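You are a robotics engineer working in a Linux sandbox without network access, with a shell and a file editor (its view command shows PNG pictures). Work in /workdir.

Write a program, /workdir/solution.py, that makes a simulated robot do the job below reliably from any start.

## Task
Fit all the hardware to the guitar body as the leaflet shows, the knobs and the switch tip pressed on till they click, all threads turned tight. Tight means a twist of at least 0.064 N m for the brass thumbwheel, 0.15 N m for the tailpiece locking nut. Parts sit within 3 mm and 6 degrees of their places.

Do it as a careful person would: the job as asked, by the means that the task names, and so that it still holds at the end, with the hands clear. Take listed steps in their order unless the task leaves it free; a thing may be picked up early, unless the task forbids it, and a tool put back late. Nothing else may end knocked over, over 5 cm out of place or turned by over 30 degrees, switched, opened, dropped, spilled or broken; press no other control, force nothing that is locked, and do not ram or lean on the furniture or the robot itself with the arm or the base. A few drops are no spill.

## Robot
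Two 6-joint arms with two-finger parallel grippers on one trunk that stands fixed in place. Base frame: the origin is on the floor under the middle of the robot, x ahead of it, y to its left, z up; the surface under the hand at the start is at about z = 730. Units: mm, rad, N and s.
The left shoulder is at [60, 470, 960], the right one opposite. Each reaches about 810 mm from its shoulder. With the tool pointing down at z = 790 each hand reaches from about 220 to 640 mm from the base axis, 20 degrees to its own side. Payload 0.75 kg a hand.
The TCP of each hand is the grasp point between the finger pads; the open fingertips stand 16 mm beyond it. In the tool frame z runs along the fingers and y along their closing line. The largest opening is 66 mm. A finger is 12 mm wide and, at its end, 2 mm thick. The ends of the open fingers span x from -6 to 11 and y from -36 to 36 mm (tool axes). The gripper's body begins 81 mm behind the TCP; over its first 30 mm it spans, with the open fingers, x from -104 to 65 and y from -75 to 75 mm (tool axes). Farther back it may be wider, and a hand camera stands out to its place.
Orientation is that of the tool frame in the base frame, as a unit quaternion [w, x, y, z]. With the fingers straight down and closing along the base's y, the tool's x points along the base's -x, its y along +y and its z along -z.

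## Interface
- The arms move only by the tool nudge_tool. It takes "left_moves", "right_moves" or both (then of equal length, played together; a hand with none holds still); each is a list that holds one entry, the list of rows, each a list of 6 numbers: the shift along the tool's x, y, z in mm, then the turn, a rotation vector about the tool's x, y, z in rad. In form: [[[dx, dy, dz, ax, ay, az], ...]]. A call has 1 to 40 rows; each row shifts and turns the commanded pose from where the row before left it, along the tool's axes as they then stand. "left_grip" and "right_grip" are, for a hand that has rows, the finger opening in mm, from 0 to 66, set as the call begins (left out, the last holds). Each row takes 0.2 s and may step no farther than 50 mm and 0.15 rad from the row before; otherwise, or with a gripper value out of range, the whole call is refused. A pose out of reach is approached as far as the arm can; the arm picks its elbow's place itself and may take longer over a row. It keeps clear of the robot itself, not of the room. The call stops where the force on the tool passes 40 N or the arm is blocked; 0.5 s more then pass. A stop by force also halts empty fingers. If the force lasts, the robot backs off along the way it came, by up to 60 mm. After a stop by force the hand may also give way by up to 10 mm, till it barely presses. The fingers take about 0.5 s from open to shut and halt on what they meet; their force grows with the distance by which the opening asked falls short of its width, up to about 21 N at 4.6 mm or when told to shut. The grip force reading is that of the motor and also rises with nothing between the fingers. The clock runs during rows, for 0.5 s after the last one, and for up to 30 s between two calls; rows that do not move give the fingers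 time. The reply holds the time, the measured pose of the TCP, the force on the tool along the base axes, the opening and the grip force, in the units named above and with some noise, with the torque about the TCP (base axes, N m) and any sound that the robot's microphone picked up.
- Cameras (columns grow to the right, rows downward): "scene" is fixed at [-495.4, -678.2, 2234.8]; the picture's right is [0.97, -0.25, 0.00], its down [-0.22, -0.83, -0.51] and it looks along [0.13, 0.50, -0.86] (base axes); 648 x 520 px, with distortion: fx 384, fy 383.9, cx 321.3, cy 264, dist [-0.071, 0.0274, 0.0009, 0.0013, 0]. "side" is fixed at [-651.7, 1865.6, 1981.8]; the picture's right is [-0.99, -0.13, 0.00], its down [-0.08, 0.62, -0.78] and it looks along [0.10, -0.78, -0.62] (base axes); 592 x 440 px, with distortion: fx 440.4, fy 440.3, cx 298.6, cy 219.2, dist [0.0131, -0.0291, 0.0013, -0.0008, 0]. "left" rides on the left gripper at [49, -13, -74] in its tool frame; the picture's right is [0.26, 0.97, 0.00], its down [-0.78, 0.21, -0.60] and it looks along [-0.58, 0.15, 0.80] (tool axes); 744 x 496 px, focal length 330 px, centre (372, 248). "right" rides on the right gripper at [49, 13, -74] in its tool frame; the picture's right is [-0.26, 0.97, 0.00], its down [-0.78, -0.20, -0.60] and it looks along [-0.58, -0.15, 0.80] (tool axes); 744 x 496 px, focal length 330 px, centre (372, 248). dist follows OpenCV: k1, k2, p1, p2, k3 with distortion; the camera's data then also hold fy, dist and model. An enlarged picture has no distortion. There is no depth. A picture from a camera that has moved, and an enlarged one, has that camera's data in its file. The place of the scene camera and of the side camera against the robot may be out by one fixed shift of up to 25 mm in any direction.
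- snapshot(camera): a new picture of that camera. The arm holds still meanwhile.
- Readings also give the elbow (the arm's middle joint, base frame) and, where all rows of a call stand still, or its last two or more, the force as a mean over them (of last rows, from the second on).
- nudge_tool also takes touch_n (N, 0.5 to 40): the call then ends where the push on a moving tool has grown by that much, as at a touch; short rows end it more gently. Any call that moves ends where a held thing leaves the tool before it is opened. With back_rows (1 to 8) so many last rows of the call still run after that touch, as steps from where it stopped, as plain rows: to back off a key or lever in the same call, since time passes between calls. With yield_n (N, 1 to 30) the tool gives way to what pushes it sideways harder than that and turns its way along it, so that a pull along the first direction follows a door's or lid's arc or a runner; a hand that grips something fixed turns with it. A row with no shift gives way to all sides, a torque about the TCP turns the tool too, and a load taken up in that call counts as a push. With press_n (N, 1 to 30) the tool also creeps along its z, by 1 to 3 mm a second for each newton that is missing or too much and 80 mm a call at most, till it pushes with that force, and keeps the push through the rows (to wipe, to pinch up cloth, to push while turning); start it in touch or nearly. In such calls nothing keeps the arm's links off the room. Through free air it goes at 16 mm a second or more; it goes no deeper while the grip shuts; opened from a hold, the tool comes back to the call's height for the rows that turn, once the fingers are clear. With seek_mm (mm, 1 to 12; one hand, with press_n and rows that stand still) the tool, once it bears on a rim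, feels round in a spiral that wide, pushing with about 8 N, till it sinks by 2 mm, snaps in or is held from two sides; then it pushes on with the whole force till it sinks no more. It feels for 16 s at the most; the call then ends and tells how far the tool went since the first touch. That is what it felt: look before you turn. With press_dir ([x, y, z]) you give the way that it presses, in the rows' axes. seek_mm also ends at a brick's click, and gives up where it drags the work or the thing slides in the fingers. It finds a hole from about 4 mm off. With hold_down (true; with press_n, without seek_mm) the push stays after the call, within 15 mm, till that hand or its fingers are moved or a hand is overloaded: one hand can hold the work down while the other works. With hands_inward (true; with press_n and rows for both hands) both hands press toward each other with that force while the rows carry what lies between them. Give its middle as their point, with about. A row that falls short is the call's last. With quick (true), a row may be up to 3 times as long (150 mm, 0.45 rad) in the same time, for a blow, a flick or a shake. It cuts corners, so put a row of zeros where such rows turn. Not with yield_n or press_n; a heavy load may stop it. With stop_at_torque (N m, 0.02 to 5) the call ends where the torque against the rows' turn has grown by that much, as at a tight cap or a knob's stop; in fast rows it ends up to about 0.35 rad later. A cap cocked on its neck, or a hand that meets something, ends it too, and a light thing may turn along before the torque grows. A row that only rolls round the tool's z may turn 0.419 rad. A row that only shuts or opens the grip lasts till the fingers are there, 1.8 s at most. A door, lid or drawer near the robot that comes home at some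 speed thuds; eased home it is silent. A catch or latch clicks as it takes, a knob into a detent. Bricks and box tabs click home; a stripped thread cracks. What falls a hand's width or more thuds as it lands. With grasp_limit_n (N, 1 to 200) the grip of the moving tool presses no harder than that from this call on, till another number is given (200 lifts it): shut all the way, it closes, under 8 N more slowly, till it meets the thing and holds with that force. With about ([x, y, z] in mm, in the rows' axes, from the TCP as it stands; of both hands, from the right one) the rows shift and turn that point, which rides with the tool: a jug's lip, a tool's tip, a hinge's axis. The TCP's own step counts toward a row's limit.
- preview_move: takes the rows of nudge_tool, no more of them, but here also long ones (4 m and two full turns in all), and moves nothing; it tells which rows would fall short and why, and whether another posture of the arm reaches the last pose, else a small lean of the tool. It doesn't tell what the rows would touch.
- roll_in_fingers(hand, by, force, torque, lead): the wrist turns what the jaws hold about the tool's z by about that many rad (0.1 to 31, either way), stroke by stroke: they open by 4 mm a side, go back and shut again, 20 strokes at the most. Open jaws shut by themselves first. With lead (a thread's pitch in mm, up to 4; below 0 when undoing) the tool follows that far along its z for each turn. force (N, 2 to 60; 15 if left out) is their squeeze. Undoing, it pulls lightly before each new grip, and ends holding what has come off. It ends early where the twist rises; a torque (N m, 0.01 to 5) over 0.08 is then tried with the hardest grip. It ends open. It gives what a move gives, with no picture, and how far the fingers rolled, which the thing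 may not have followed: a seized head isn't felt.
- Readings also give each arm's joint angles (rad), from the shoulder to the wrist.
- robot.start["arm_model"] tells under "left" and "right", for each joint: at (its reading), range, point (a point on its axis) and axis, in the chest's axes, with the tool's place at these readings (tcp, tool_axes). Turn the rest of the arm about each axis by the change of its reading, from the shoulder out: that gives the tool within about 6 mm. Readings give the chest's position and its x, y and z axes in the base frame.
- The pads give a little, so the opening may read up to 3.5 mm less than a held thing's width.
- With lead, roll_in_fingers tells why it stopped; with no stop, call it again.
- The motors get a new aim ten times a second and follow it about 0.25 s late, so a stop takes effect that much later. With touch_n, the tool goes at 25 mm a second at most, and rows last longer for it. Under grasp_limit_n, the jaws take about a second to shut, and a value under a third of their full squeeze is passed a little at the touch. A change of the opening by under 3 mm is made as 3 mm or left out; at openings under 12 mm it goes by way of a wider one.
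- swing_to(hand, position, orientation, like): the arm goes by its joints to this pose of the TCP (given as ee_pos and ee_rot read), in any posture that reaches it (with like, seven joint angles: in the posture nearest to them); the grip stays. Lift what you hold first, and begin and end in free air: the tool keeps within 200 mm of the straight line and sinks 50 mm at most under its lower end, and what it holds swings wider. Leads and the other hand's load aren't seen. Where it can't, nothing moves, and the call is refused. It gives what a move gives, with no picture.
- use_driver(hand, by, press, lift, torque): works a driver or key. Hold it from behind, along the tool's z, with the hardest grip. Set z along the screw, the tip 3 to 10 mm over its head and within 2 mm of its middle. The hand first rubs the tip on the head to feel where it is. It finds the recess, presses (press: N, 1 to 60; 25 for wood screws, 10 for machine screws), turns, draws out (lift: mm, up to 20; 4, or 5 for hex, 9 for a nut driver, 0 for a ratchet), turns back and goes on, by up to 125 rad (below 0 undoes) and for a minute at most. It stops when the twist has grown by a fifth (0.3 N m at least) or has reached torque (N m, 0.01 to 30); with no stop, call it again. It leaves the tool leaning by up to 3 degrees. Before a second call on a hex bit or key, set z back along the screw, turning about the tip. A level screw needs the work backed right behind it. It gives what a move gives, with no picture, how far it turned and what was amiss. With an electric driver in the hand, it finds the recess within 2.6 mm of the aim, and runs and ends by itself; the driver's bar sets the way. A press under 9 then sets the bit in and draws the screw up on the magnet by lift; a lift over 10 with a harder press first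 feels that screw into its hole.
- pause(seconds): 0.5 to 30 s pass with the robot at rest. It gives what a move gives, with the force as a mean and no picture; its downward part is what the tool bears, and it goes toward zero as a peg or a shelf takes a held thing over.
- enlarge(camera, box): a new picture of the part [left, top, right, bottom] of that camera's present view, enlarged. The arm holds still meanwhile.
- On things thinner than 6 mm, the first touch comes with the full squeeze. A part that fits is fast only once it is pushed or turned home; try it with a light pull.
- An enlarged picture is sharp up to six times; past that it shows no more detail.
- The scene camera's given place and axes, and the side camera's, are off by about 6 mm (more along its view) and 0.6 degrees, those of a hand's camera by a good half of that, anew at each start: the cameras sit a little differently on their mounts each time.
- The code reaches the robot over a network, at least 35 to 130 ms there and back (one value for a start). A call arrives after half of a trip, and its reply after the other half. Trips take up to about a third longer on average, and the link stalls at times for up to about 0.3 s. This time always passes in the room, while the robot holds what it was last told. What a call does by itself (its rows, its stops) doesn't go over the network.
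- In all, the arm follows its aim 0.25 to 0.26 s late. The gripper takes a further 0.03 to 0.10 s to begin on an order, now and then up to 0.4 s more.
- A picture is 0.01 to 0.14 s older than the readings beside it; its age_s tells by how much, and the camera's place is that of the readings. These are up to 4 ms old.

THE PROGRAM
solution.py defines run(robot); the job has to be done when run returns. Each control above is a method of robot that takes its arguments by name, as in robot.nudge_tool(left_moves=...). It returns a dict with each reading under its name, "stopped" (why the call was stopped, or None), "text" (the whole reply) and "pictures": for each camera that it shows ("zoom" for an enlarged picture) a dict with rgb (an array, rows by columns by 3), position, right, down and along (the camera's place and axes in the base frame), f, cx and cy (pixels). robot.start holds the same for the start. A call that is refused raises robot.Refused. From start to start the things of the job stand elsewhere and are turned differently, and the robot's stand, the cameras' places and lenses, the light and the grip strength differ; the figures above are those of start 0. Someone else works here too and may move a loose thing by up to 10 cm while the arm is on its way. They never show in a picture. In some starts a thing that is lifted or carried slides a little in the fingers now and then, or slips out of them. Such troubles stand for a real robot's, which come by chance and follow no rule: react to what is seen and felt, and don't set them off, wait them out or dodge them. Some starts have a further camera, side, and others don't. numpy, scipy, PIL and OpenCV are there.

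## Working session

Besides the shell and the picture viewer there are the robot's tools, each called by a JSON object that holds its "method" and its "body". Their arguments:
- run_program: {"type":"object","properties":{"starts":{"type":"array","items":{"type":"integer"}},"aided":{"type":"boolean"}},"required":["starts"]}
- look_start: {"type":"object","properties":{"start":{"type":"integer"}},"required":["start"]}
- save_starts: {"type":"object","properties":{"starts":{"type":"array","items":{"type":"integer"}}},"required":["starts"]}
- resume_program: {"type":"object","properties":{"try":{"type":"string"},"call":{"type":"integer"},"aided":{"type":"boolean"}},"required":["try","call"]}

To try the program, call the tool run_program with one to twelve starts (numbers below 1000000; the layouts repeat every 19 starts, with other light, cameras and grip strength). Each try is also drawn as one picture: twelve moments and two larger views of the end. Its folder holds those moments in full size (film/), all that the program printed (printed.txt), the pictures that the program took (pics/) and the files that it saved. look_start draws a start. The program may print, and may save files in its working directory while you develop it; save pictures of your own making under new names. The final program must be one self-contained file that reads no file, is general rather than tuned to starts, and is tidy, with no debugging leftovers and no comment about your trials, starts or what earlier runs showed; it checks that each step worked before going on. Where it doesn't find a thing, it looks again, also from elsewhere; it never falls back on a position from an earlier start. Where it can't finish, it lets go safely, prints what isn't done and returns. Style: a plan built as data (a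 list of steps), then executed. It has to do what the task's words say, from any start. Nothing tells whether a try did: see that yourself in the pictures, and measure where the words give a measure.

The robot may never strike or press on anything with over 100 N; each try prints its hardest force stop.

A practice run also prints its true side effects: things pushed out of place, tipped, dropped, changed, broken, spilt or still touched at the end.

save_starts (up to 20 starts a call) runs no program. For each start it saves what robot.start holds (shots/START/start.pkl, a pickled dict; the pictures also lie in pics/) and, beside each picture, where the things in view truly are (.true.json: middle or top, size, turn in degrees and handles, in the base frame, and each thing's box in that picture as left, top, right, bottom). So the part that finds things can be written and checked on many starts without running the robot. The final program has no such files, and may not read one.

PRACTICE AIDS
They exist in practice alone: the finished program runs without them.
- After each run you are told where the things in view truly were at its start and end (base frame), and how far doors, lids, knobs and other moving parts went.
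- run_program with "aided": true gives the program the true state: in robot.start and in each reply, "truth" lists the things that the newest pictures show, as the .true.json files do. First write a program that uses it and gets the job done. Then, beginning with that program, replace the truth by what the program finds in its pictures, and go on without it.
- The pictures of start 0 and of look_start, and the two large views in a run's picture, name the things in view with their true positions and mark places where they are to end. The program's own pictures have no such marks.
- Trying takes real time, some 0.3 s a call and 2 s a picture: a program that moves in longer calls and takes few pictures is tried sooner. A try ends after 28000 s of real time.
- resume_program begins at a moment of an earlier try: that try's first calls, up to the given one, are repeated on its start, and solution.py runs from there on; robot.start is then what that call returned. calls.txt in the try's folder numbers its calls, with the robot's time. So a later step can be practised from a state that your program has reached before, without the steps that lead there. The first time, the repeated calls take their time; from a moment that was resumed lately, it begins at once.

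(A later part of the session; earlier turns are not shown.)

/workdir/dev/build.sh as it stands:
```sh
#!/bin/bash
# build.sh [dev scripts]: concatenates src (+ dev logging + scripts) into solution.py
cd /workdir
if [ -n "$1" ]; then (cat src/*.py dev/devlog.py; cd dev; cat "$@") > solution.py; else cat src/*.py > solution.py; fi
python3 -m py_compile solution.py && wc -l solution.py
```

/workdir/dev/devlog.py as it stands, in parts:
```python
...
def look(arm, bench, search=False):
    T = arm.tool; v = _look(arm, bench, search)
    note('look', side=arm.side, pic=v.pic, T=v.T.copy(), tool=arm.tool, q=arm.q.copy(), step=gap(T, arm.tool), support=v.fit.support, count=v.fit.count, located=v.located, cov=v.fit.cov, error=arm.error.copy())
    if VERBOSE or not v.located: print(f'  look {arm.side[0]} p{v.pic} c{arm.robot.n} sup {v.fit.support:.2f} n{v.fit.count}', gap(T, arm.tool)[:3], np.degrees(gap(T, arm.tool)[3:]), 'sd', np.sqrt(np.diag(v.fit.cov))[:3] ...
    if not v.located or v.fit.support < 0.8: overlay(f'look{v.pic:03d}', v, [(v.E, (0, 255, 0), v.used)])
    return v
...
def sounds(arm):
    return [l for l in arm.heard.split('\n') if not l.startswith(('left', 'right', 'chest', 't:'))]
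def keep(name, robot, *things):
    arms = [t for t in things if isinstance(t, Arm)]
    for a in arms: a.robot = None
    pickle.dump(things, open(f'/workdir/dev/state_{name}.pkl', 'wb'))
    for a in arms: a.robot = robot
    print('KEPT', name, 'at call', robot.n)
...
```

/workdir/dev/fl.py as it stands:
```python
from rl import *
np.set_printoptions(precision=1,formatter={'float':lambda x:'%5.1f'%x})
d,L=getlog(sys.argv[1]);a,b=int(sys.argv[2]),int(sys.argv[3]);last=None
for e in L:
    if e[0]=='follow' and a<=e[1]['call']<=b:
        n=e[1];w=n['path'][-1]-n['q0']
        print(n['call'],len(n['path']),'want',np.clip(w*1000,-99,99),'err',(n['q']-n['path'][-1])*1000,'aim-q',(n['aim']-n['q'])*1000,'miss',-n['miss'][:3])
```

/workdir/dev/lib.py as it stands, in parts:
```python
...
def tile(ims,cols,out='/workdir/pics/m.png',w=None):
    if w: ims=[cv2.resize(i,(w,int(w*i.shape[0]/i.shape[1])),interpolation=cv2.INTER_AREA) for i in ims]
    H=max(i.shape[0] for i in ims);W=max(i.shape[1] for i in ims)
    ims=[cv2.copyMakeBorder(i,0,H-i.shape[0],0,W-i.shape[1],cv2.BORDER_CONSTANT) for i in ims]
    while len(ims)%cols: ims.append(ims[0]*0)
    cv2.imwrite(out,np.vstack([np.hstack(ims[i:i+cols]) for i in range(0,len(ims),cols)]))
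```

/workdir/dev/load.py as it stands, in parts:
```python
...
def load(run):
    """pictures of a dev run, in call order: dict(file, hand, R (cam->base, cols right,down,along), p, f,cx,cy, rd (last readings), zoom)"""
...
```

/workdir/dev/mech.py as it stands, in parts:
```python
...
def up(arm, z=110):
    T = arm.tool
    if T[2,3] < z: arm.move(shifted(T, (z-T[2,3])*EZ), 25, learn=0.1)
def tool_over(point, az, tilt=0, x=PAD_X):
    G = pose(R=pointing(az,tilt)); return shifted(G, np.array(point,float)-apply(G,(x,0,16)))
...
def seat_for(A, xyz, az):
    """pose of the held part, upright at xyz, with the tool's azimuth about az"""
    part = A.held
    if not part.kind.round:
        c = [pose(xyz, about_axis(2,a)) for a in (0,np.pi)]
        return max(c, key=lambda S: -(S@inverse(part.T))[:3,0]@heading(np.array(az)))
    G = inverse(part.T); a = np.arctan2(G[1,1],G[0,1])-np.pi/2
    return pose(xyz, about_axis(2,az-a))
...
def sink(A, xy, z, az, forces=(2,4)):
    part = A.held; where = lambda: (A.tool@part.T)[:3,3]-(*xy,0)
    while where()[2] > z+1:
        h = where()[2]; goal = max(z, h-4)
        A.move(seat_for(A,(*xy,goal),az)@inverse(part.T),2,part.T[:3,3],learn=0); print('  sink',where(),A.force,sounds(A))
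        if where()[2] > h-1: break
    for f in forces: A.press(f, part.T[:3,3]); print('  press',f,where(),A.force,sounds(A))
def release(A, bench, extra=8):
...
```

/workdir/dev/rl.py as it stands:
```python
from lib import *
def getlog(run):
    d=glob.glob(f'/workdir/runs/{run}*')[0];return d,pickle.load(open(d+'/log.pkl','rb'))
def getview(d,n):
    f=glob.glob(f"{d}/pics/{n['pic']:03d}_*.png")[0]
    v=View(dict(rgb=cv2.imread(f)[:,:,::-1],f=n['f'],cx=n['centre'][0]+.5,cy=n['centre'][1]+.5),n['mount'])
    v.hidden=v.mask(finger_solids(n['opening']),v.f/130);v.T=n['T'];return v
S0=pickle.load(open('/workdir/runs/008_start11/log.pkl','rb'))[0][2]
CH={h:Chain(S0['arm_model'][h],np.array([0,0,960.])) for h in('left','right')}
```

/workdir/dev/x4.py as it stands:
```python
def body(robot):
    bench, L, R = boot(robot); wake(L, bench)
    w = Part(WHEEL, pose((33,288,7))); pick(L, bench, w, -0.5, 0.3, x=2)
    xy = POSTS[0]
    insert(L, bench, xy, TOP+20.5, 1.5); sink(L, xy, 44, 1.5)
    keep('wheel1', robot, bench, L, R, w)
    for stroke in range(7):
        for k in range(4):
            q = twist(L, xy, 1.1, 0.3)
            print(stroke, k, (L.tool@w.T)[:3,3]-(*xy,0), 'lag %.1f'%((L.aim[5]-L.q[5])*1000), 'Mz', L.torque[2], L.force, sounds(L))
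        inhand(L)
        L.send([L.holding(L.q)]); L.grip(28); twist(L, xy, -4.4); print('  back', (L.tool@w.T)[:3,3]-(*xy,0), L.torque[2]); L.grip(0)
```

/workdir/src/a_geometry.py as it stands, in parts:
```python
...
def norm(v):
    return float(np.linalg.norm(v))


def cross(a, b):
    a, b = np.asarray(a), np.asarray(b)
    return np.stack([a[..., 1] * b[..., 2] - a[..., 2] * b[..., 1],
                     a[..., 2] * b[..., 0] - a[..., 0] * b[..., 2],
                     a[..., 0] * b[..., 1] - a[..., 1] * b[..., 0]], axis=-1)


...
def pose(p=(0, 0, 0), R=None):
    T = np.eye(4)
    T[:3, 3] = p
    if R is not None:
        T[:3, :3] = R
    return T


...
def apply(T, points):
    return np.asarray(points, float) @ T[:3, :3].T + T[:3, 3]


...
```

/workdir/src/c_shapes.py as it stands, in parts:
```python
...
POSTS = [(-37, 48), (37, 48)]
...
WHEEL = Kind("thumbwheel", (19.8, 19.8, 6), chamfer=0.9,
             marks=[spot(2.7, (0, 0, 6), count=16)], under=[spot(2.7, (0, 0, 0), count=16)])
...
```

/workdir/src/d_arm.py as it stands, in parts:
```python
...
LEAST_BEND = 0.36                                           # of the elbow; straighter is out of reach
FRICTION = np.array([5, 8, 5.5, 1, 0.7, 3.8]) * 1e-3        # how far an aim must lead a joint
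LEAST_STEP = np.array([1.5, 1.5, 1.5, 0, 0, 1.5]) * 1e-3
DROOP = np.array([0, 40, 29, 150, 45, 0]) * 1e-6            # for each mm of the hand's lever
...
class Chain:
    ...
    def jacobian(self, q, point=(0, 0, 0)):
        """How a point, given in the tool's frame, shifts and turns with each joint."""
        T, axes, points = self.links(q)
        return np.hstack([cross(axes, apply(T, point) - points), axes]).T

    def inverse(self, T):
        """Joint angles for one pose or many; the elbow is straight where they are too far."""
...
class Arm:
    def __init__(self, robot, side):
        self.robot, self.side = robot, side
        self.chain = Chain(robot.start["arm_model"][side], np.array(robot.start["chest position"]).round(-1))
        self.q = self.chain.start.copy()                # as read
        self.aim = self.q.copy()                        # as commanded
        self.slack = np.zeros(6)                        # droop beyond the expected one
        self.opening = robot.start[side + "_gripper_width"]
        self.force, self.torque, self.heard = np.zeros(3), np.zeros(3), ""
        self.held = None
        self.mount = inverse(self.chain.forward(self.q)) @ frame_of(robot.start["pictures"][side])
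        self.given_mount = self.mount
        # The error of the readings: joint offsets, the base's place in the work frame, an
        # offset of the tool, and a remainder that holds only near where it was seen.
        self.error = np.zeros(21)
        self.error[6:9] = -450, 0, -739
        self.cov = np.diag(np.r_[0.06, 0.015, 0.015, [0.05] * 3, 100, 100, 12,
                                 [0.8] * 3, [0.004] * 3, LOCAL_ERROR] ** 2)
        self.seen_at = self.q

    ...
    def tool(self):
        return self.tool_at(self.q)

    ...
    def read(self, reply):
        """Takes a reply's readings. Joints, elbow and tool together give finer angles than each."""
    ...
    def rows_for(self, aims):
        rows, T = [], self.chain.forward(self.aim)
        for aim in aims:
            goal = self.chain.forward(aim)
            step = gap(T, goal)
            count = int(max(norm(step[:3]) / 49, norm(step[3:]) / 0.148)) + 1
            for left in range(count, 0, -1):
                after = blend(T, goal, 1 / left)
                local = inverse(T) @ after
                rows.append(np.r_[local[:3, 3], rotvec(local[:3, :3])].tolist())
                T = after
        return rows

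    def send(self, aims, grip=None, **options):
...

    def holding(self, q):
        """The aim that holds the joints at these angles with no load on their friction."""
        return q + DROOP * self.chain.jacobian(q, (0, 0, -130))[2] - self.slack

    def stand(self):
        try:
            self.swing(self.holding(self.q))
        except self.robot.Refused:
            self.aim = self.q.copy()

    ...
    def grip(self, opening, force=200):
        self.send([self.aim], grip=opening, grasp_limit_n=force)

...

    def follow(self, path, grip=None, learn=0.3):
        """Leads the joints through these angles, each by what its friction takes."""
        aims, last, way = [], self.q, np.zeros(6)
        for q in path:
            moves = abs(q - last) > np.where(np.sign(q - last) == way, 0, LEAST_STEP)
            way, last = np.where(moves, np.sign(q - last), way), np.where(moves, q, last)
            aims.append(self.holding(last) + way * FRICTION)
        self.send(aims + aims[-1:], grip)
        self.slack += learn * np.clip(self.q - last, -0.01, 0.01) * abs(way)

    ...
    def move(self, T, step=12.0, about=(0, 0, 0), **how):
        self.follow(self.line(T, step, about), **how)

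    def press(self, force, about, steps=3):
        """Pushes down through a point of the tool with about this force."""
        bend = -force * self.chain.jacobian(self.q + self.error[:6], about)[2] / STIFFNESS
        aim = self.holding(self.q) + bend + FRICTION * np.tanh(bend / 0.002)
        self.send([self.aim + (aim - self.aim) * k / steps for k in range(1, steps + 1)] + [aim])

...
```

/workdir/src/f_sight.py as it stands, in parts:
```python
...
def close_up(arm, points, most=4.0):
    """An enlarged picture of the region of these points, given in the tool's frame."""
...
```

{"method": "run_program", "body": {"starts": [1]}}

```text
start 1: the program ran to its end; ended at 55 s after 32 calls; force stops 0; side effects: body wheel is still touched; picture: runs/015_start1/film.png
truly, at the start (base frame, mm): maple pickup shim middle [339.0, -208.0, 743.0], turned -90.0 degrees; nickel pickup middle [451.0, -226.0, 749.0], turned 95.0 degrees; pickup surround middle [550.0, -208.0, 750.0], turned -90.0 degrees; maple pickup shim middle [293.0, -288.0, 743.0], turned -62.0 degrees; nickel pickup middle [438.0, -310.0, 749.0], turned -170.0 degrees; pickup surround middle [550.0, -284.0, 750.0], turned -90.0 degrees; six-saddle bridge middle [532.0, 340.0, 752.0], turned 0.0 degrees; tailpiece bar middle [578.0, 340.0, 754.0], turned 0.0 degrees; brass thumbwheel middle [482.0, 390.0, 749.0], turned 90.0 degrees; tailpiece locking nut middle [430.0, 419.0, 745.0], turned -149.0 degrees; brass thumbwheel middle [482.0, 338.0, 749.0], turned 90.0 degrees; tailpiece locking nut middle [430.0, 326.0, 745.0], turned 90.0 degrees; white volume knob middle [382.0, 401.0, 746.0], turned -45.0 degrees; white volume knob middle [291.0, 302.0, 746.0], turned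 179.0 degrees; black tone knob middle [269.0, 230.0, 742.0], turned 148.0 degrees; black tone knob middle [491.0, 438.0, 737.0], turned -24.0 degrees
truly, at the end (base frame, mm): maple pickup shim middle [339.0, -208.0, 743.0], turned -90.0 degrees; nickel pickup middle [451.0, -226.0, 749.0], turned 95.0 degrees; pickup surround middle [550.0, -208.0, 750.0], turned -90.0 degrees; maple pickup shim middle [293.0, -288.0, 743.0], turned -62.0 degrees; nickel pickup middle [438.0, -310.0, 749.0], turned -170.0 degrees; pickup surround middle [550.0, -284.0, 750.0], turned -90.0 degrees; six-saddle bridge middle [532.0, 340.0, 752.0], turned 0.0 degrees; tailpiece bar middle [578.0, 340.0, 754.0], turned 0.0 degrees; tailpiece locking nut middle [430.0, 419.0, 745.0], turned -149.0 degrees; brass thumbwheel middle [412.0, 98.0, 799.0], turned -155.0 degrees; tailpiece locking nut middle [430.0, 326.0, 745.0], turned 90.0 degrees; white volume knob middle [382.0, 401.0, 746.0], turned -45.0 degrees; white volume knob middle [291.0, 302.0, 746.0], turned 179.0 degrees; black tone knob middle [269.0, 230.0, 742.0], turned 148.0 degrees; black tone knob middle [491.0, 438.0, 737.0], turned -24.0 degrees; switch tip middle [307.0, 409.0, 744.0], turned -92.0 degrees
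thumbwheel [ 32.71 287.9    7.63] 0.91
  miss [0.31 0.82 0.2 ]
  width 18.9 moved [-0.06 -0.05 -0.06]
  in hand [-0.37  0.11  0.4 ] [-0.72 -0.41 -0.  ] 0.78
  in hand [-0.06  0.02  0.05] [-0.14 -0.26 -0.  ] 0.86
  peck 0 [ 1.88 -0.47  5.16] [ 0.84 -0.39 -1.37] [ 1.2 -2.5  4. ] []
  sink [ 0.78 -0.42 60.7 ] [ 0.5 -0.8  6.9] []
  press 2 [-0.1  -0.08 58.64] [ 3.2 -2.3  1.3] []
  press 4 [-0.43  0.76 56.65] [-2.   2.2  3.2] []
Traceback (most recent call last):
  File "solution.py", line 1044, in run
    try: body(Tap(robot))
         ~~~~^^^^^^^^^^^^
  File "solution.py", line 1052, in body
    keep('wheel1', robot, bench, L, R, w)
    ~~~~^^^^^^^^^^^^^^^^^^^^^^^^^^^^^^^^^
  File "solution.py", line 949, in keep
    pickle.dump(things, open(f'/workdir/dev/state_{name}.pkl', 'wb'))
    ~~~~~~~~~~~^^^^^^^^^^^^^^^^^^^^^^^^^^^^^^^^^^^^^^^^^^^^^^^^^^^^^^
_pickle.PicklingError: Can't pickle <class '<run_path>.Bench'>: import of module '<run_path>' failed
```

```bash
cd /workdir; python3 - <<'E'
s=open('dev/devlog.py').read()
a=s.index('def keep(')
s=s[:a]+'''import io
class _P(pickle.Pickler):
    def persistent_id(s, o):
        if isinstance(o, Tap): return ('robot',)
        if isinstance(o, type) and globals().get(o.__name__) is o and o.__module__ == __name__: return ('g', o.__name__)
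        if isinstance(o, Kind): return ('g', [k for k, v in globals().items() if v is o][0])
def keep(name, robot, *things):
    _P(open(f'/workdir/dev/state_{name}.pkl', 'wb')).dump(things); print('KEPT', name, 'at call', robot.n)
def back(name, robot):
    class U(pickle.Unpickler):
        def persistent_load(s, i): return robot if i[0] == 'robot' else globals()[i[1]]
    return U(open(f'/workdir/dev/state_{name}.pkl', 'rb')).load()
'''
open('dev/devlog.py','w').write(s)
E
cd dev; python3 fl.py 015 0 40; tail -5 ../runs/015*/calls.txt
```

```text
6 11 want [ 99.0 -99.0  99.0 -49.2 -99.0  99.0] err [  1.1   0.2   0.8  -1.8  -1.9  -1.4] aim-q [  3.9 -23.8  -4.1   0.3   0.9   5.2] miss [  0.2  -0.0  -0.3]
8 11 want [ 89.5  99.0 -99.0  27.2  20.5  99.0] err [ -2.3  -3.0   3.2   0.9  -0.4  -2.1] aim-q [  7.2  -7.3 -17.3   0.0   1.3   6.0] miss [ -1.1  -0.3   0.4]
10 27 want [-32.7  30.4 -42.8 -99.0  42.4 -99.0] err [  1.3  -2.1   0.8   2.5   2.6   4.3] aim-q [ -6.1  -8.1 -15.1  -4.7  -1.6  -7.8] miss [  0.1   1.2   0.7]
12 10 want [ 47.6 -99.0  99.0  99.0 -99.0  99.0] err [  1.3   0.9  -1.9  -0.8   4.1   1.8] aim-q [  3.6 -22.9  -1.0   2.5  -6.0   1.9] miss [  0.2   0.6  -0.1]
14 9 want [ 99.0  99.0 -99.0 -99.0  99.0  99.0] err [ -1.0  -2.7   4.1   1.5  -3.7  -5.6] aim-q [  5.9  -6.6 -17.6  -2.8   3.9   9.1] miss [ -0.5  -0.0   0.1]
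15 9 want [  0.0  99.0  46.9   1.4 -99.0   2.8] err [ -0.4  -4.5   3.1  -4.3  -0.8  -0.1] aim-q [  0.4  -4.6  -5.1   4.9  -0.0   4.2] miss [ -0.6  -0.7   1.2]
18 6 want [  0.0  61.7   4.1   2.6 -62.8  -0.2] err [ -0.2  -1.9   3.0  -3.0   0.4   3.7] aim-q [  0.1  -5.8  -5.5   4.9  -1.0  -3.1] miss [ -1.0  -0.2   0.2]
19 3 want [  0.0   9.6   0.0   3.5 -13.9  -4.3] err [  0.9  -0.5   0.2   3.3  -0.1  -1.2] aim-q [ -1.0  -6.5  -9.1  -0.4  -0.6  -2.2] miss [  0.3   0.8   0.2]
21 7 want [  0.0 -50.0   0.0  -0.4  46.6   0.7] err [ -0.8   8.3  -0.5  -1.4   3.2  -0.7] aim-q [  0.8 -31.2  -8.6   1.2  -2.5   0.8] miss [ -2.0   0.0  -3.5]
23 5 want [  0.0 -99.0 -40.3  -0.6  99.0   1.1] err [  1.0   6.3   0.4   0.9   0.0  -1.2] aim-q [ -1.0 -31.6 -15.9  -0.7  -0.2   0.8] miss [ -0.6   0.8  -2.8]
24 30 want [-99.0  99.0 -99.0 -12.4  99.0 -99.0] err [  0.8  -4.1   0.6  -1.7  -3.9   4.7] aim-q [ -5.8  -8.5 -16.9   1.7   3.6  -7.8] miss [  0.7  -0.7   1.9]
25 6 want [  0.0  60.5  41.6  -0.8 -94.5  -2.4] err [ -1.2  -2.0  -6.4   1.8   5.8  -3.5] aim-q [  1.1 -10.2   1.3  -1.7  -7.1  -0.0] miss [  0.6  -1.1   2.7]
28 4 want [  0.0   7.5  19.1   1.1 -32.1   1.9] err [  0.2  -2.0  -4.1   4.8   0.7  -1.7] aim-q [ -0.4  -9.6   1.1  -3.2  -3.8   6.8] miss [  1.7  -0.4   2.1]
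29 7 want [  0.0  11.7   8.3  -5.4 -14.6   2.2] err [ -0.7  -2.3  -1.7   3.5   0.6  -2.4] aim-q [  0.6  -8.7  -0.1  -5.4  -3.9   8.0] miss [  0.7  -0.4   1.6]
30 4 want [  0.0   7.8   0.0  -1.6  -2.0   0.6] err [ -0.1  -7.5   0.9   1.5   0.3  -0.6] aim-q [ -0.0  -3.6  -8.2  -3.3  -3.6   1.8] miss [  0.6  -0.4   3.5]
28 48.1 s nudge_tool
29 50.3 s nudge_tool
30 51.9 s nudge_tool
31 53.3 s nudge_tool
32 54.7 s nudge_tool
```

```bash
cd /workdir; python3 - <<'E'
s=open('src/d_arm.py').read()
s=s.replace('''FRICTION = np.array([5, 8, 5.5, 1, 0.7, 3.8]) * 1e-3        # how far an aim must lead a joint''','''FRICTION = np.array([5.3, 5, 5, 1.5, 1.2, 4.3]) * 1e-3      # how far an aim must lead an unloaded joint''')
s=s.replace('''        self.slack = np.zeros(6)                        # droop beyond the expected one
''','''        self.slack = np.zeros((2, 6))                   # learnt: more lead, going back and forth
''')
a=s.index('    def holding(self, q):');b=s.index('    def stand(self):')
s=s[:a]+'''    def holding(self, q, way=0):
        """The aim that brings joints to these angles the given way, or holds them there at ease."""
        droop = DROOP * self.chain.jacobian(q, (0, 0, -130))[2]
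        lead = FRICTION + 0.38 * abs(droop) + np.diff(self.slack, axis=0)[0] / 2
        return q + droop + self.slack.mean(0) + way * lead

'''+s[b:]
s=s.replace("aims.append(self.holding(last) + way * FRICTION)","aims.append(self.holding(last, way))")
s=s.replace("self.slack += learn * np.clip(self.q - last, -0.01, 0.01) * abs(way)","self.slack += learn * np.clip(last - self.q, -0.01, 0.01) * np.array([way < 0, way > 0])")
s=s.replace("aim = self.holding(self.q) + bend + FRICTION * np.tanh(bend / 0.002)","aim = self.holding(self.q, np.tanh(bend / 0.002)) + bend")
s=s.replace("def follow(self, path, grip=None, learn=0.3)","def follow(self, path, grip=None, learn=0.2)")
open('src/d_arm.py','w').write(s)
s=open('dev/devlog.py').read()
s=s.replace("learn=0.3","learn=0.2")
open('dev/devlog.py','w').write(s)
s=open('dev/mech.py').read()
a=s.index("    while where()[2] > z+1:");b=s.index("    for f in forces")
s=s[:a]+'''    goal = where()[2]
    while goal - where()[2] > -3.5:
        goal -= 3
        A.move(seat_for(A,(*xy,goal),az)@inverse(part.T),2,part.T[:3,3],learn=0); print('  sink %.1f'%goal,where(),A.force,sounds(A))
        if goal < z-6: break
'''+s[b:]
open('dev/mech.py','w').write(s)
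E
dev/build.sh mech.py x4.py
```

```text
1062 solution.py
```

{"method": "run_program", "body": {"starts": [1]}}

```text
start 1: the program ran to its end; ended at 208 s after 100 calls; force stops 0; side effects: body sunburst is still touched; body wheel is still touched; picture: runs/016_start1/film.png
truly, at the start (base frame, mm): maple pickup shim middle [339.0, -208.0, 743.0], turned -90.0 degrees; nickel pickup middle [451.0, -226.0, 749.0], turned 95.0 degrees; pickup surround middle [550.0, -208.0, 750.0], turned -90.0 degrees; maple pickup shim middle [293.0, -288.0, 743.0], turned -62.0 degrees; nickel pickup middle [438.0, -310.0, 749.0], turned -170.0 degrees; pickup surround middle [550.0, -284.0, 750.0], turned -90.0 degrees; six-saddle bridge middle [532.0, 340.0, 752.0], turned 0.0 degrees; tailpiece bar middle [578.0, 340.0, 754.0], turned 0.0 degrees; brass thumbwheel middle [482.0, 390.0, 749.0], turned 90.0 degrees; tailpiece locking nut middle [430.0, 419.0, 745.0], turned -149.0 degrees; brass thumbwheel middle [482.0, 338.0, 749.0], turned 90.0 degrees; tailpiece locking nut middle [430.0, 326.0, 745.0], turned 90.0 degrees; white volume knob middle [382.0, 401.0, 746.0], turned -45.0 degrees; white volume knob middle [291.0, 302.0, 746.0], turned 179.0 degrees; black tone knob middle [269.0, 230.0, 742.0], turned 148.0 degrees; black tone knob middle [491.0, 438.0, 737.0], turned -24.0 degrees
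truly, at the end (base frame, mm): maple pickup shim middle [339.0, -208.0, 743.0], turned -90.0 degrees; nickel pickup middle [451.0, -226.0, 749.0], turned 95.0 degrees; pickup surround middle [550.0, -208.0, 750.0], turned -90.0 degrees; maple pickup shim middle [293.0, -288.0, 743.0], turned -62.0 degrees; nickel pickup middle [438.0, -310.0, 749.0], turned -170.0 degrees; pickup surround middle [550.0, -284.0, 750.0], turned -90.0 degrees; six-saddle bridge middle [532.0, 340.0, 752.0], turned 0.0 degrees; tailpiece bar middle [578.0, 340.0, 754.0], turned 0.0 degrees; tailpiece locking nut middle [430.0, 419.0, 745.0], turned -149.0 degrees; brass thumbwheel middle [412.0, 98.0, 787.0], turned -101.0 degrees; tailpiece locking nut middle [430.0, 326.0, 745.0], turned 90.0 degrees; white volume knob middle [382.0, 401.0, 746.0], turned -45.0 degrees; white volume knob middle [291.0, 302.0, 746.0], turned 179.0 degrees; black tone knob middle [268.0, 230.0, 742.0], turned 148.0 degrees; black tone knob middle [491.0, 438.0, 737.0], turned -24.0 degrees; switch tip middle [307.0, 408.0, 744.0], turned -92.0 degrees
 1.2  8.4] []
  sink 42.8 [-0.19 -0.37 48.21] [-5.3  5.6 10.6] []
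  press 2 [-0.13 -0.29 48.27] [ 1.7 -0.5  6.9] []
  press 4 [-0.16 -0.27 48.13] [ 1.7 -2.3  8.2] []
KEPT wheel1 at call 37
0 0 [-0.07 -0.23 48.13] lag 6.3 Mz 0.11 [-7.8  6.8  0.9] []
0 1 [-0.23 -0.1  48.12] lag 10.6 Mz 0.16 [-7.   7.6  0.8] []
0 2 [-0.15 -0.38 47.98] lag 17.4 Mz 0.15 [ 7.1 -6.4 -4. ] []
0 3 [-0.23 -0.19 47.94] lag 2.6 Mz 0.08 [ 9.8 -9.5 -3.4] []
  in hand [-0.11  0.01  0.11] [-0.24 -0.55 -0.  ] 0.74
  back [-0.96  1.53 47.06] -0.1
1 0 [ 1.34  0.65 46.6 ] lag 2.7 Mz 0.11 [-5.9  5.7  0.3] []
1 1 [ 1.01 -1.31 46.32] lag 7.5 Mz 0.11 [-6.7  7.2  2.9] []
1 2 [-0.59 -1.83 46.63] lag 13.3 Mz 0.18 [ 7.6 -8.   0.3] []
1 3 [-2.15 -0.53 46.25] lag 14.6 Mz 0.13 [ 10.1 -10.    0.5] []
  in hand [0.49 0.28 0.86] [-0.29  6.68 -0.  ] 0.28
  back [-0.66  1.18 44.13] -0.15
2 0 [ 0.82  0.66 43.64] lag 10.2 Mz 0.1 [-6.2  5.3  2.3] []
2 1 [ 0.91 -0.81 43.58] lag 6.6 Mz 0.19 [-8.5  9.8  4.2] []
2 2 [-0.44 -1.44 43.47] lag 10.3 Mz 0.16 [ 11.  -10.6  -0.2] []
2 3 [-1.53 -0.75 43.39] lag 15.1 Mz 0.16 [ 7.3 -7.5  0.6] []
  in hand [ 1.22 -0.16 -2.95] [-0.52 -6.93  0.01] 0.59
  back [-1.68  0.1  45.17] -0.09
3 0 [-0.45  0.1  44.75] lag 3.3 Mz 0.1 [-8.9  7.7  3.2] []
3 1 [-0.35 -0.19 44.81] lag 9.8 Mz 0.17 [-8.2  7.9  4.5] []
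3 2 [-0.36 -0.46 44.88] lag 12.2 Mz 0.15 [ 7.3 -7.2 -0.4] []
3 3 [-0.46 -0.44 44.87] lag 10.0 Mz 0.2 [ 7.7 -8.9  1.1] []
  in hand [ 0.03 -0.04 -0.74] [-0.42  0.95 -0.01] 0.44
  back [-2.01 -1.09 45.9 ] -0.09
4 0 [-1.51 -0.52 45.55] lag 9.4 Mz 0.07 [-10.1   9.    3.5] []
4 1 [-1.17  0.43 45.8 ] lag 8.8 Mz 0.11 [-9.2  9.9  4.6] []
4 2 [-0.56  0.6  45.95] lag 14.7 Mz 0.18 [ 7.7 -8.4 -0.1] []
4 3 [ 0.26  0.06 45.91] lag 16.7 Mz 0.2 [ 6.7 -7.7 -0.3] []
  in hand [-0.98 -0.02  0.26] [ 0.33 -1.15  0.01] 0.57
  back [ 0.19 -1.38 45.88] -0.13
5 0 [-1.98 -0.67 45.45] lag 9.8 Mz 0.12 [-9.2  8.3  4.2] []
5 1 [-1.9   0.6  45.31] lag 15.3 Mz 0.19 [-9.1  9.3  5.4] []
5 2 [-0.26  1.33 45.48] lag 11.7 Mz 0.18 [ 5.8 -5.8  0.2] []
5 3 [ 1.29  0.26 45.43] lag 9.6 Mz 0.16 [ 7.8 -7.5 -0.1] []
  in hand [-0.13 -0.39 -1.48] [-0.49 -4.77 -0.01] 0.24
  back [ 1.9  -1.42 47.19] -0.1
6 0 [-2.23 -1.07 46.82] lag 16.1 Mz 0.2 [-9.7  8.3  4.4] []
6 1 [-2.25  0.48 46.98] lag 12.5 Mz 0.2 [-7.7  7.4  5.1] []
6 2 [-0.61  1.7  47.19] lag 19.0 Mz 0.18 [ 8.6 -8.9 -0.1] []
6 3 [ 1.21  0.6  47.09] lag 17.0 Mz 0.21 [ 7.8 -7.8  0.3] []
  in hand [-0.29  0.02  0.17] [-0.12 -0.9  -0.  ] 0.38
  back [ 3.4   0.78 46.77] -0.15
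```

```bash
cd /workdir; head -22 runs/016*/printed.txt; ls runs/016*/ runs/016*/film; cd dev; python3 - <<'E'
from lib import *
fs=sorted(glob.glob('/workdir/runs/016*/hand*.jpg'))
tile([cv2.imread(f) for f in fs],3,w=500)
E
```

```text
thumbwheel [ 32.5  287.94   7.69] 0.90
  miss [-1.29  0.6  -0.79]
  width 18.9 moved [ 1.39 -0.38 -0.26]
  in hand [-1.03  0.06  0.22] [-0.71 -0.41 -0.  ] 0.83
  in hand [-0.16  0.06  0.17] [-0.35 -0.48 -0.  ] 0.86
  peck 0 [-0.6  -0.34  2.6 ] [ 0.08 -0.68 -1.67] [-2.   1.6  4.9] []
  sink 57.8 [ 0.22 -0.54 57.95] [-1.5  0.9  3.2] []
  sink 54.8 [-0.58  0.69 54.17] [-5.5  4.8  1.7] []
  sink 51.8 [ 0.18  0.53 52.03] [-7.8  9.3  0.8] []
  sink 48.8 [-0.1  -0.05 48.42] [-2.9  3.4  3.9] []
  sink 45.8 [-0.12 -0.21 48.26] [-3.6  1.2  8.4] []
  sink 42.8 [-0.19 -0.37 48.21] [-5.3  5.6 10.6] []
  press 2 [-0.13 -0.29 48.27] [ 1.7 -0.5  6.9] []
  press 4 [-0.16 -0.27 48.13] [ 1.7 -2.3  8.2] []
KEPT wheel1 at call 37
0 0 [-0.07 -0.23 48.13] lag 6.3 Mz 0.11 [-7.8  6.8  0.9] []
0 1 [-0.23 -0.1  48.12] lag 10.6 Mz 0.16 [-7.   7.6  0.8] []
0 2 [-0.15 -0.38 47.98] lag 17.4 Mz 0.15 [ 7.1 -6.4 -4. ] []
0 3 [-0.23 -0.19 47.94] lag 2.6 Mz 0.08 [ 9.8 -9.5 -3.4] []
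  in hand [-0.11  0.01  0.11] [-0.24 -0.55 -0.  ] 0.74
  back [-0.96  1.53 47.06] -0.1
1 0 [ 1.34  0.65 46.6 ] lag 2.7 Mz 0.11 [-5.9  5.7  0.3] []
runs/016_start1/:
calls.txt
film
film.png
hand008.jpg
hand010.jpg
hand011.jpg
hand012.jpg
hand013.jpg
hand014.jpg
hand015.jpg
hand016.jpg
hand017.jpg
log.pkl
look006.jpg
part007.jpg
pics
printed.txt
solution.py

runs/016_start1/film:
00_0s.png
01_20s.png
02_32s.png
03_49s.png
04_60s.png
05_80s.png
06_92s.png
07_114s.png
08_131s.png
09_164s.png
10_186s.png
11_208s.png
```

View /workdir/pics/m.png

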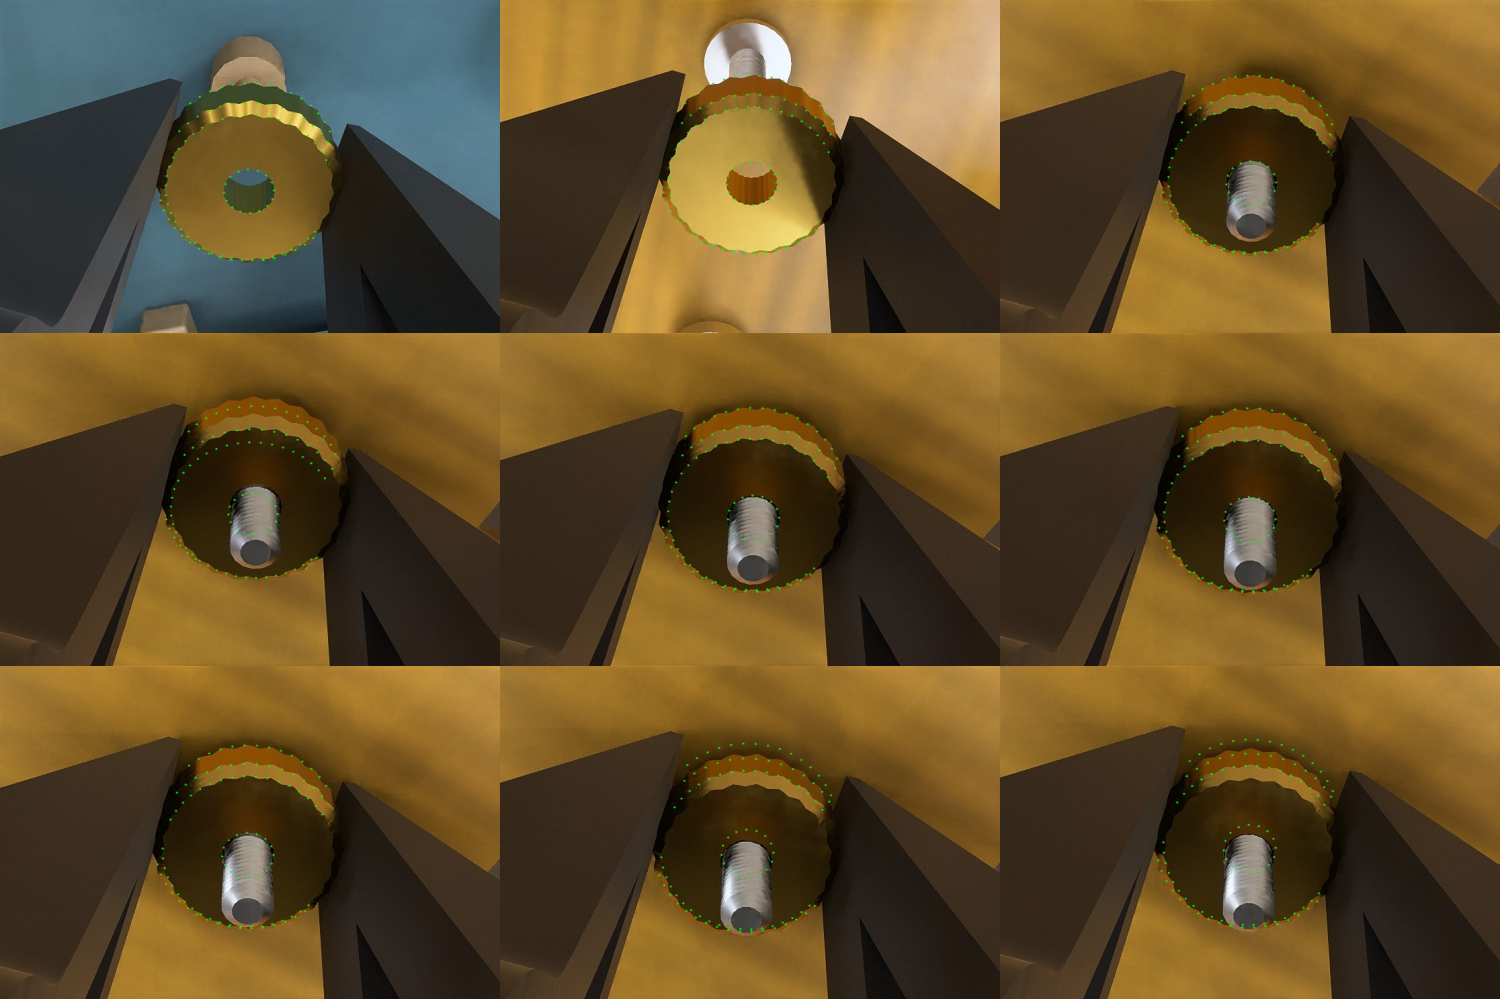

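```bash
cd /workdir; python3 - <<'E'
s=open('src/d_arm.py').read()
s=s.replace('''            count = int(max(norm(step[:3]) / 49, norm(step[3:]) / 0.148)) + 1
''','''            rolls = norm(step[:3]) < 1e-6 and norm(cross(step[3:], T[:3, 2])) < 1e-6
            count = int(max(norm(step[:3]) / 49, norm(step[3:]) / (0.41 if rolls else 0.148))) + 1
''')
s=s.replace('''    def press(self, force''','''    def roll(self, by, step=0.4):
        """Turns the last joint alone."""
        count = int(abs(by) / step) + 1
        self.send([self.aim + np.eye(6)[5] * by * k / count for k in range(1, count + 1)])

    def press(self, force''')
open('src/d_arm.py','w').write(s)
E
cat > dev/x4.py <<'E'
def body(robot):
    bench, L, R, w = back('wheel1', robot); xy = POSTS[0]; L.held = None
    print(L.q)
    for stroke in range(11):
        z = max(48-0.7*stroke-1, 42.8)
        if stroke:
            L.send([L.holding(L.q)]); L.grip(28); L.roll(-2.6-L.q[5])
            a = np.arctan2(L.tool[1,1],L.tool[0,1])-np.pi/2
            L.move(tool_over((*xy,z),a,0,1.5),3); L.grip(0); L.send([L.holding(L.q)])
            print('  back', apply(L.tool,(1.5,0,16))-(*xy,0), L.opening)
        out=[]
        while L.q[5] < 2.0:
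            L.roll(0.87); out.append('%.2f/%.0f'%(L.torque[2],(L.aim[5]-L.q[5])*1000)); out += sounds(L)
        print(stroke, apply(L.tool,(1.5,0,16))-(*xy,0), *out)
        if stroke>5: close_up(L, apply(inverse(L.tool)@pose((*xy,44)), WHEEL.corners))
        if stroke==5: keep('wheel2', robot, bench, L, R, w)
    L.grip(40); up(L); look(L,bench); keep('wheel3', robot, bench, L, R, w)
E
dev/build.sh mech.py x4.py
```

```text
1073 solution.py
```

{"method": "resume_program", "body": {"try": "runs/016_start1", "call": 37}}

```text
start 1: the program ran to its end; ended at 174 s after 90 calls; force stops 0; side effects: none; picture: runs/017_start1/film.png
truly, at the start (base frame, mm): maple pickup shim middle [339.0, -208.0, 743.0], turned -90.0 degrees; nickel pickup middle [451.0, -226.0, 749.0], turned 95.0 degrees; pickup surround middle [550.0, -208.0, 750.0], turned -90.0 degrees; maple pickup shim middle [293.0, -288.0, 743.0], turned -62.0 degrees; nickel pickup middle [438.0, -310.0, 749.0], turned -170.0 degrees; pickup surround middle [550.0, -284.0, 750.0], turned -90.0 degrees; six-saddle bridge middle [532.0, 340.0, 752.0], turned 0.0 degrees; tailpiece bar middle [578.0, 340.0, 754.0], turned 0.0 degrees; brass thumbwheel middle [482.0, 390.0, 749.0], turned 90.0 degrees; tailpiece locking nut middle [430.0, 419.0, 745.0], turned -149.0 degrees; brass thumbwheel middle [482.0, 338.0, 749.0], turned 90.0 degrees; tailpiece locking nut middle [430.0, 326.0, 745.0], turned 90.0 degrees; white volume knob middle [382.0, 401.0, 746.0], turned -45.0 degrees; white volume knob middle [291.0, 302.0, 746.0], turned 179.0 degrees; black tone knob middle [269.0, 230.0, 742.0], turned 148.0 degrees; black tone knob middle [491.0, 438.0, 737.0], turned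 -24.0 degrees
truly, at the end (base frame, mm): maple pickup shim middle [339.0, -208.0, 743.0], turned -90.0 degrees; nickel pickup middle [451.0, -226.0, 749.0], turned 95.0 degrees; pickup surround middle [550.0, -208.0, 750.0], turned -90.0 degrees; maple pickup shim middle [293.0, -288.0, 743.0], turned -62.0 degrees; nickel pickup middle [438.0, -310.0, 749.0], turned -170.0 degrees; pickup surround middle [550.0, -284.0, 750.0], turned -90.0 degrees; six-saddle bridge middle [532.0, 340.0, 752.0], turned 0.0 degrees; tailpiece bar middle [578.0, 340.0, 754.0], turned 0.0 degrees; brass thumbwheel middle [482.0, 390.0, 749.0], turned 90.0 degrees; tailpiece locking nut middle [430.0, 419.0, 745.0], turned -149.0 degrees; brass thumbwheel middle [412.0, 98.0, 786.0], turned -155.0 degrees; tailpiece locking nut middle [430.0, 326.0, 745.0], turned 90.0 degrees; white volume knob middle [382.0, 401.0, 746.0], turned -45.0 degrees; white volume knob middle [291.0, 302.0, 746.0], turned 179.0 degrees; black tone knob middle [268.0, 230.0, 742.0], turned 148.0 degrees; black tone knob middle [491.0, 438.0, 737.0], turned -24.0 degrees
[-0.8   0.7   1.38 -0.05  1.   -2.26]
0 [ 0.58 -0.12 46.36] 0.07/10 0.09/13 0.12/12 0.14/14 0.11/10
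  back [-0.31 -0.23 46.2 ] 18.9
1 [-0.49 -0.07 45.82] 0.06/10 0.15/15 0.10/12 0.11/9 0.18/12 0.16/14
  back [ 0.29 -1.76 46.12] 18.9
2 [ 1.35 -0.55 45.66] 0.09/6 0.09/3 0.14/6 0.11/5 0.08/4 0.11/12
  back [-0.39  0.77 44.02] 18.9
3 [-0.84  0.39 43.57] 0.10/4 0.17/4 0.12/4 0.15/6 0.17/7 0.09/3
  back [ 0.07 -0.42 44.08] 18.5
4 [ 0.11 -0.18 43.95] 0.14/11 0.13/5 0.13/2 0.10/3 0.12/6 0.16/-1
  back [ 0.33 -1.57 43.59] 18.5
5 [ 1.6  -0.62 43.22] 0.14/7 0.18/5 0.12/3 0.09/1 0.10/5 0.12/0
KEPT wheel2 at call 65
  back [ 0.11 -0.6  43.49] 18.5
6 [ 0.3  -0.19 43.33] 0.09/3 0.10/5 0.12/4 0.10/-3 0.19/0 0.14/3
  back [-0.2  -0.68 43.27] 18.5
Traceback (most recent call last):
  File "solution.py", line 1054, in run
    try: body(Tap(robot))
         ~~~~^^^^^^^^^^^^
  File "solution.py", line 1069, in body
    L.roll(0.87); out.append('%.2f/%.0f'%(L.torque[2],(L.aim[5]-L.q[5])*1000)); out += sounds(L)
    ~~~~~~^^^^^^
  File "solution.py", line 726, in roll
    self.send([self.aim + np.eye(6)[5] * by * k / count for k in range(1, count + 1)])
    ~~~~~~~~~^^^^^^^^^^^^^^^^^^^^^^^^^^^^^^^^^^^^^^^^^^^^^^^^^^^^^^^^^^^^^^^^^^^^^^^^^
  File "solution.py", line 661, in send
    raise Trouble(f"the {self.side} arm was stopped: {reply['stopped']}")
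<run_path>.Trouble: the left arm was stopped: stopped in row 3 (left hand): the held thing left the tool; the commanded pose is now the measured one
```

```bash
cd /workdir/dev; python3 - <<'E'
from rl import *
d,L=getlog('017')
for e in [e for e in L if e[0]=='call'][-7:]:
    r=e[4];print(e[1],e[2],r.get('t'),r.get('left_joint angles'),r.get('left_wrist_torque'),r.get('left_gripper_width'),r.get('left_gripper_force'),r.get('stopped'))
print(r['text'][:400])
print(glob.glob(d+'/film/*'))
E
```

```text
84 nudge_tool 166.7 [0.806, 0.726, 0.0, 1.351, 0.035, 1.033, 2.567] [-0.18, -0.05, 0.2] 18.5 33.0 None
85 nudge_tool 167.9 [0.806, 0.726, 0.0, 1.351, 0.035, 1.031, 1.7] [0.2, 0.25, 0.08] 18.5 33.6 None
86 nudge_tool 169.1 [0.805, 0.726, 0.0, 1.351, 0.037, 1.028, 0.826] [0.18, 0.12, 0.14] 18.5 33.3 None
87 nudge_tool 170.4 [0.805, 0.726, 0.0, 1.351, 0.04, 1.033, -0.044] [-0.24, -0.08, 0.15] 18.5 32.4 None
88 nudge_tool 171.6 [0.792, 0.726, 0.0, 1.354, 0.028, 1.056, -0.916] [0.02, -0.45, 0.04] 11.8 19.4 None
89 nudge_tool 173.0 [0.785, 0.724, 0.0, 1.356, 0.021, 1.049, -1.525] [0.05, 0.19, -0.09] 0.0 22.4 stopped in row 3 (left hand): the held thing left the tool; the commanded pose is now the measured one
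90 swing_to 173.8 [0.785, 0.724, 0.0, 1.356, 0.021, 1.051, -1.525] [-0.1, -0.06, -0.06] 0.0 22.9 None
t: 173.8
left_ee_pos: [416.2, 109.1, 798.9]
left_ee_rot: [0.008, 0.912, 0.409, -0.007]
left_contact_force: [-1.3, 2.1, -1.0]
left_wrist_torque: [-0.1, -0.06, -0.06]
left_gripper_width: 0.0
left_gripper_force: 22.9
left_joint angles: [0.785, 0.724, 0.0, 1.356, 0.021, 1.051, -1.525]
left_elbow: [231.9, 298.0, 1145.0]
right_ee_pos: [298.0, -400.6, 995.7]
right_ee_rot: [-0.007, -0.001, 1.0, -0.003]
ri
['/workdir/runs/017_start1/film/02_32s.png', '/workdir/runs/017_start1/film/10_157s.png', '/workdir/runs/017_start1/film/00_0s.png', '/workdir/runs/017_start1/film/06_89s.png', '/workdir/runs/017_start1/film/05_72s.png', '/workdir/runs/017_start1/film/07_102s.png', '/workdir/runs/017_start1/film/08_119s.png', '/workdir/runs/017_start1/film/11_174s.png', '/workdir/runs/017_start1/film/09_134s.png', '/workdir/runs/017_start1/film/01_11s.png', '/workdir/runs/017_start1/film/04_60s.png', '/workdir/runs/017_start1/film/03_44s.png']
```

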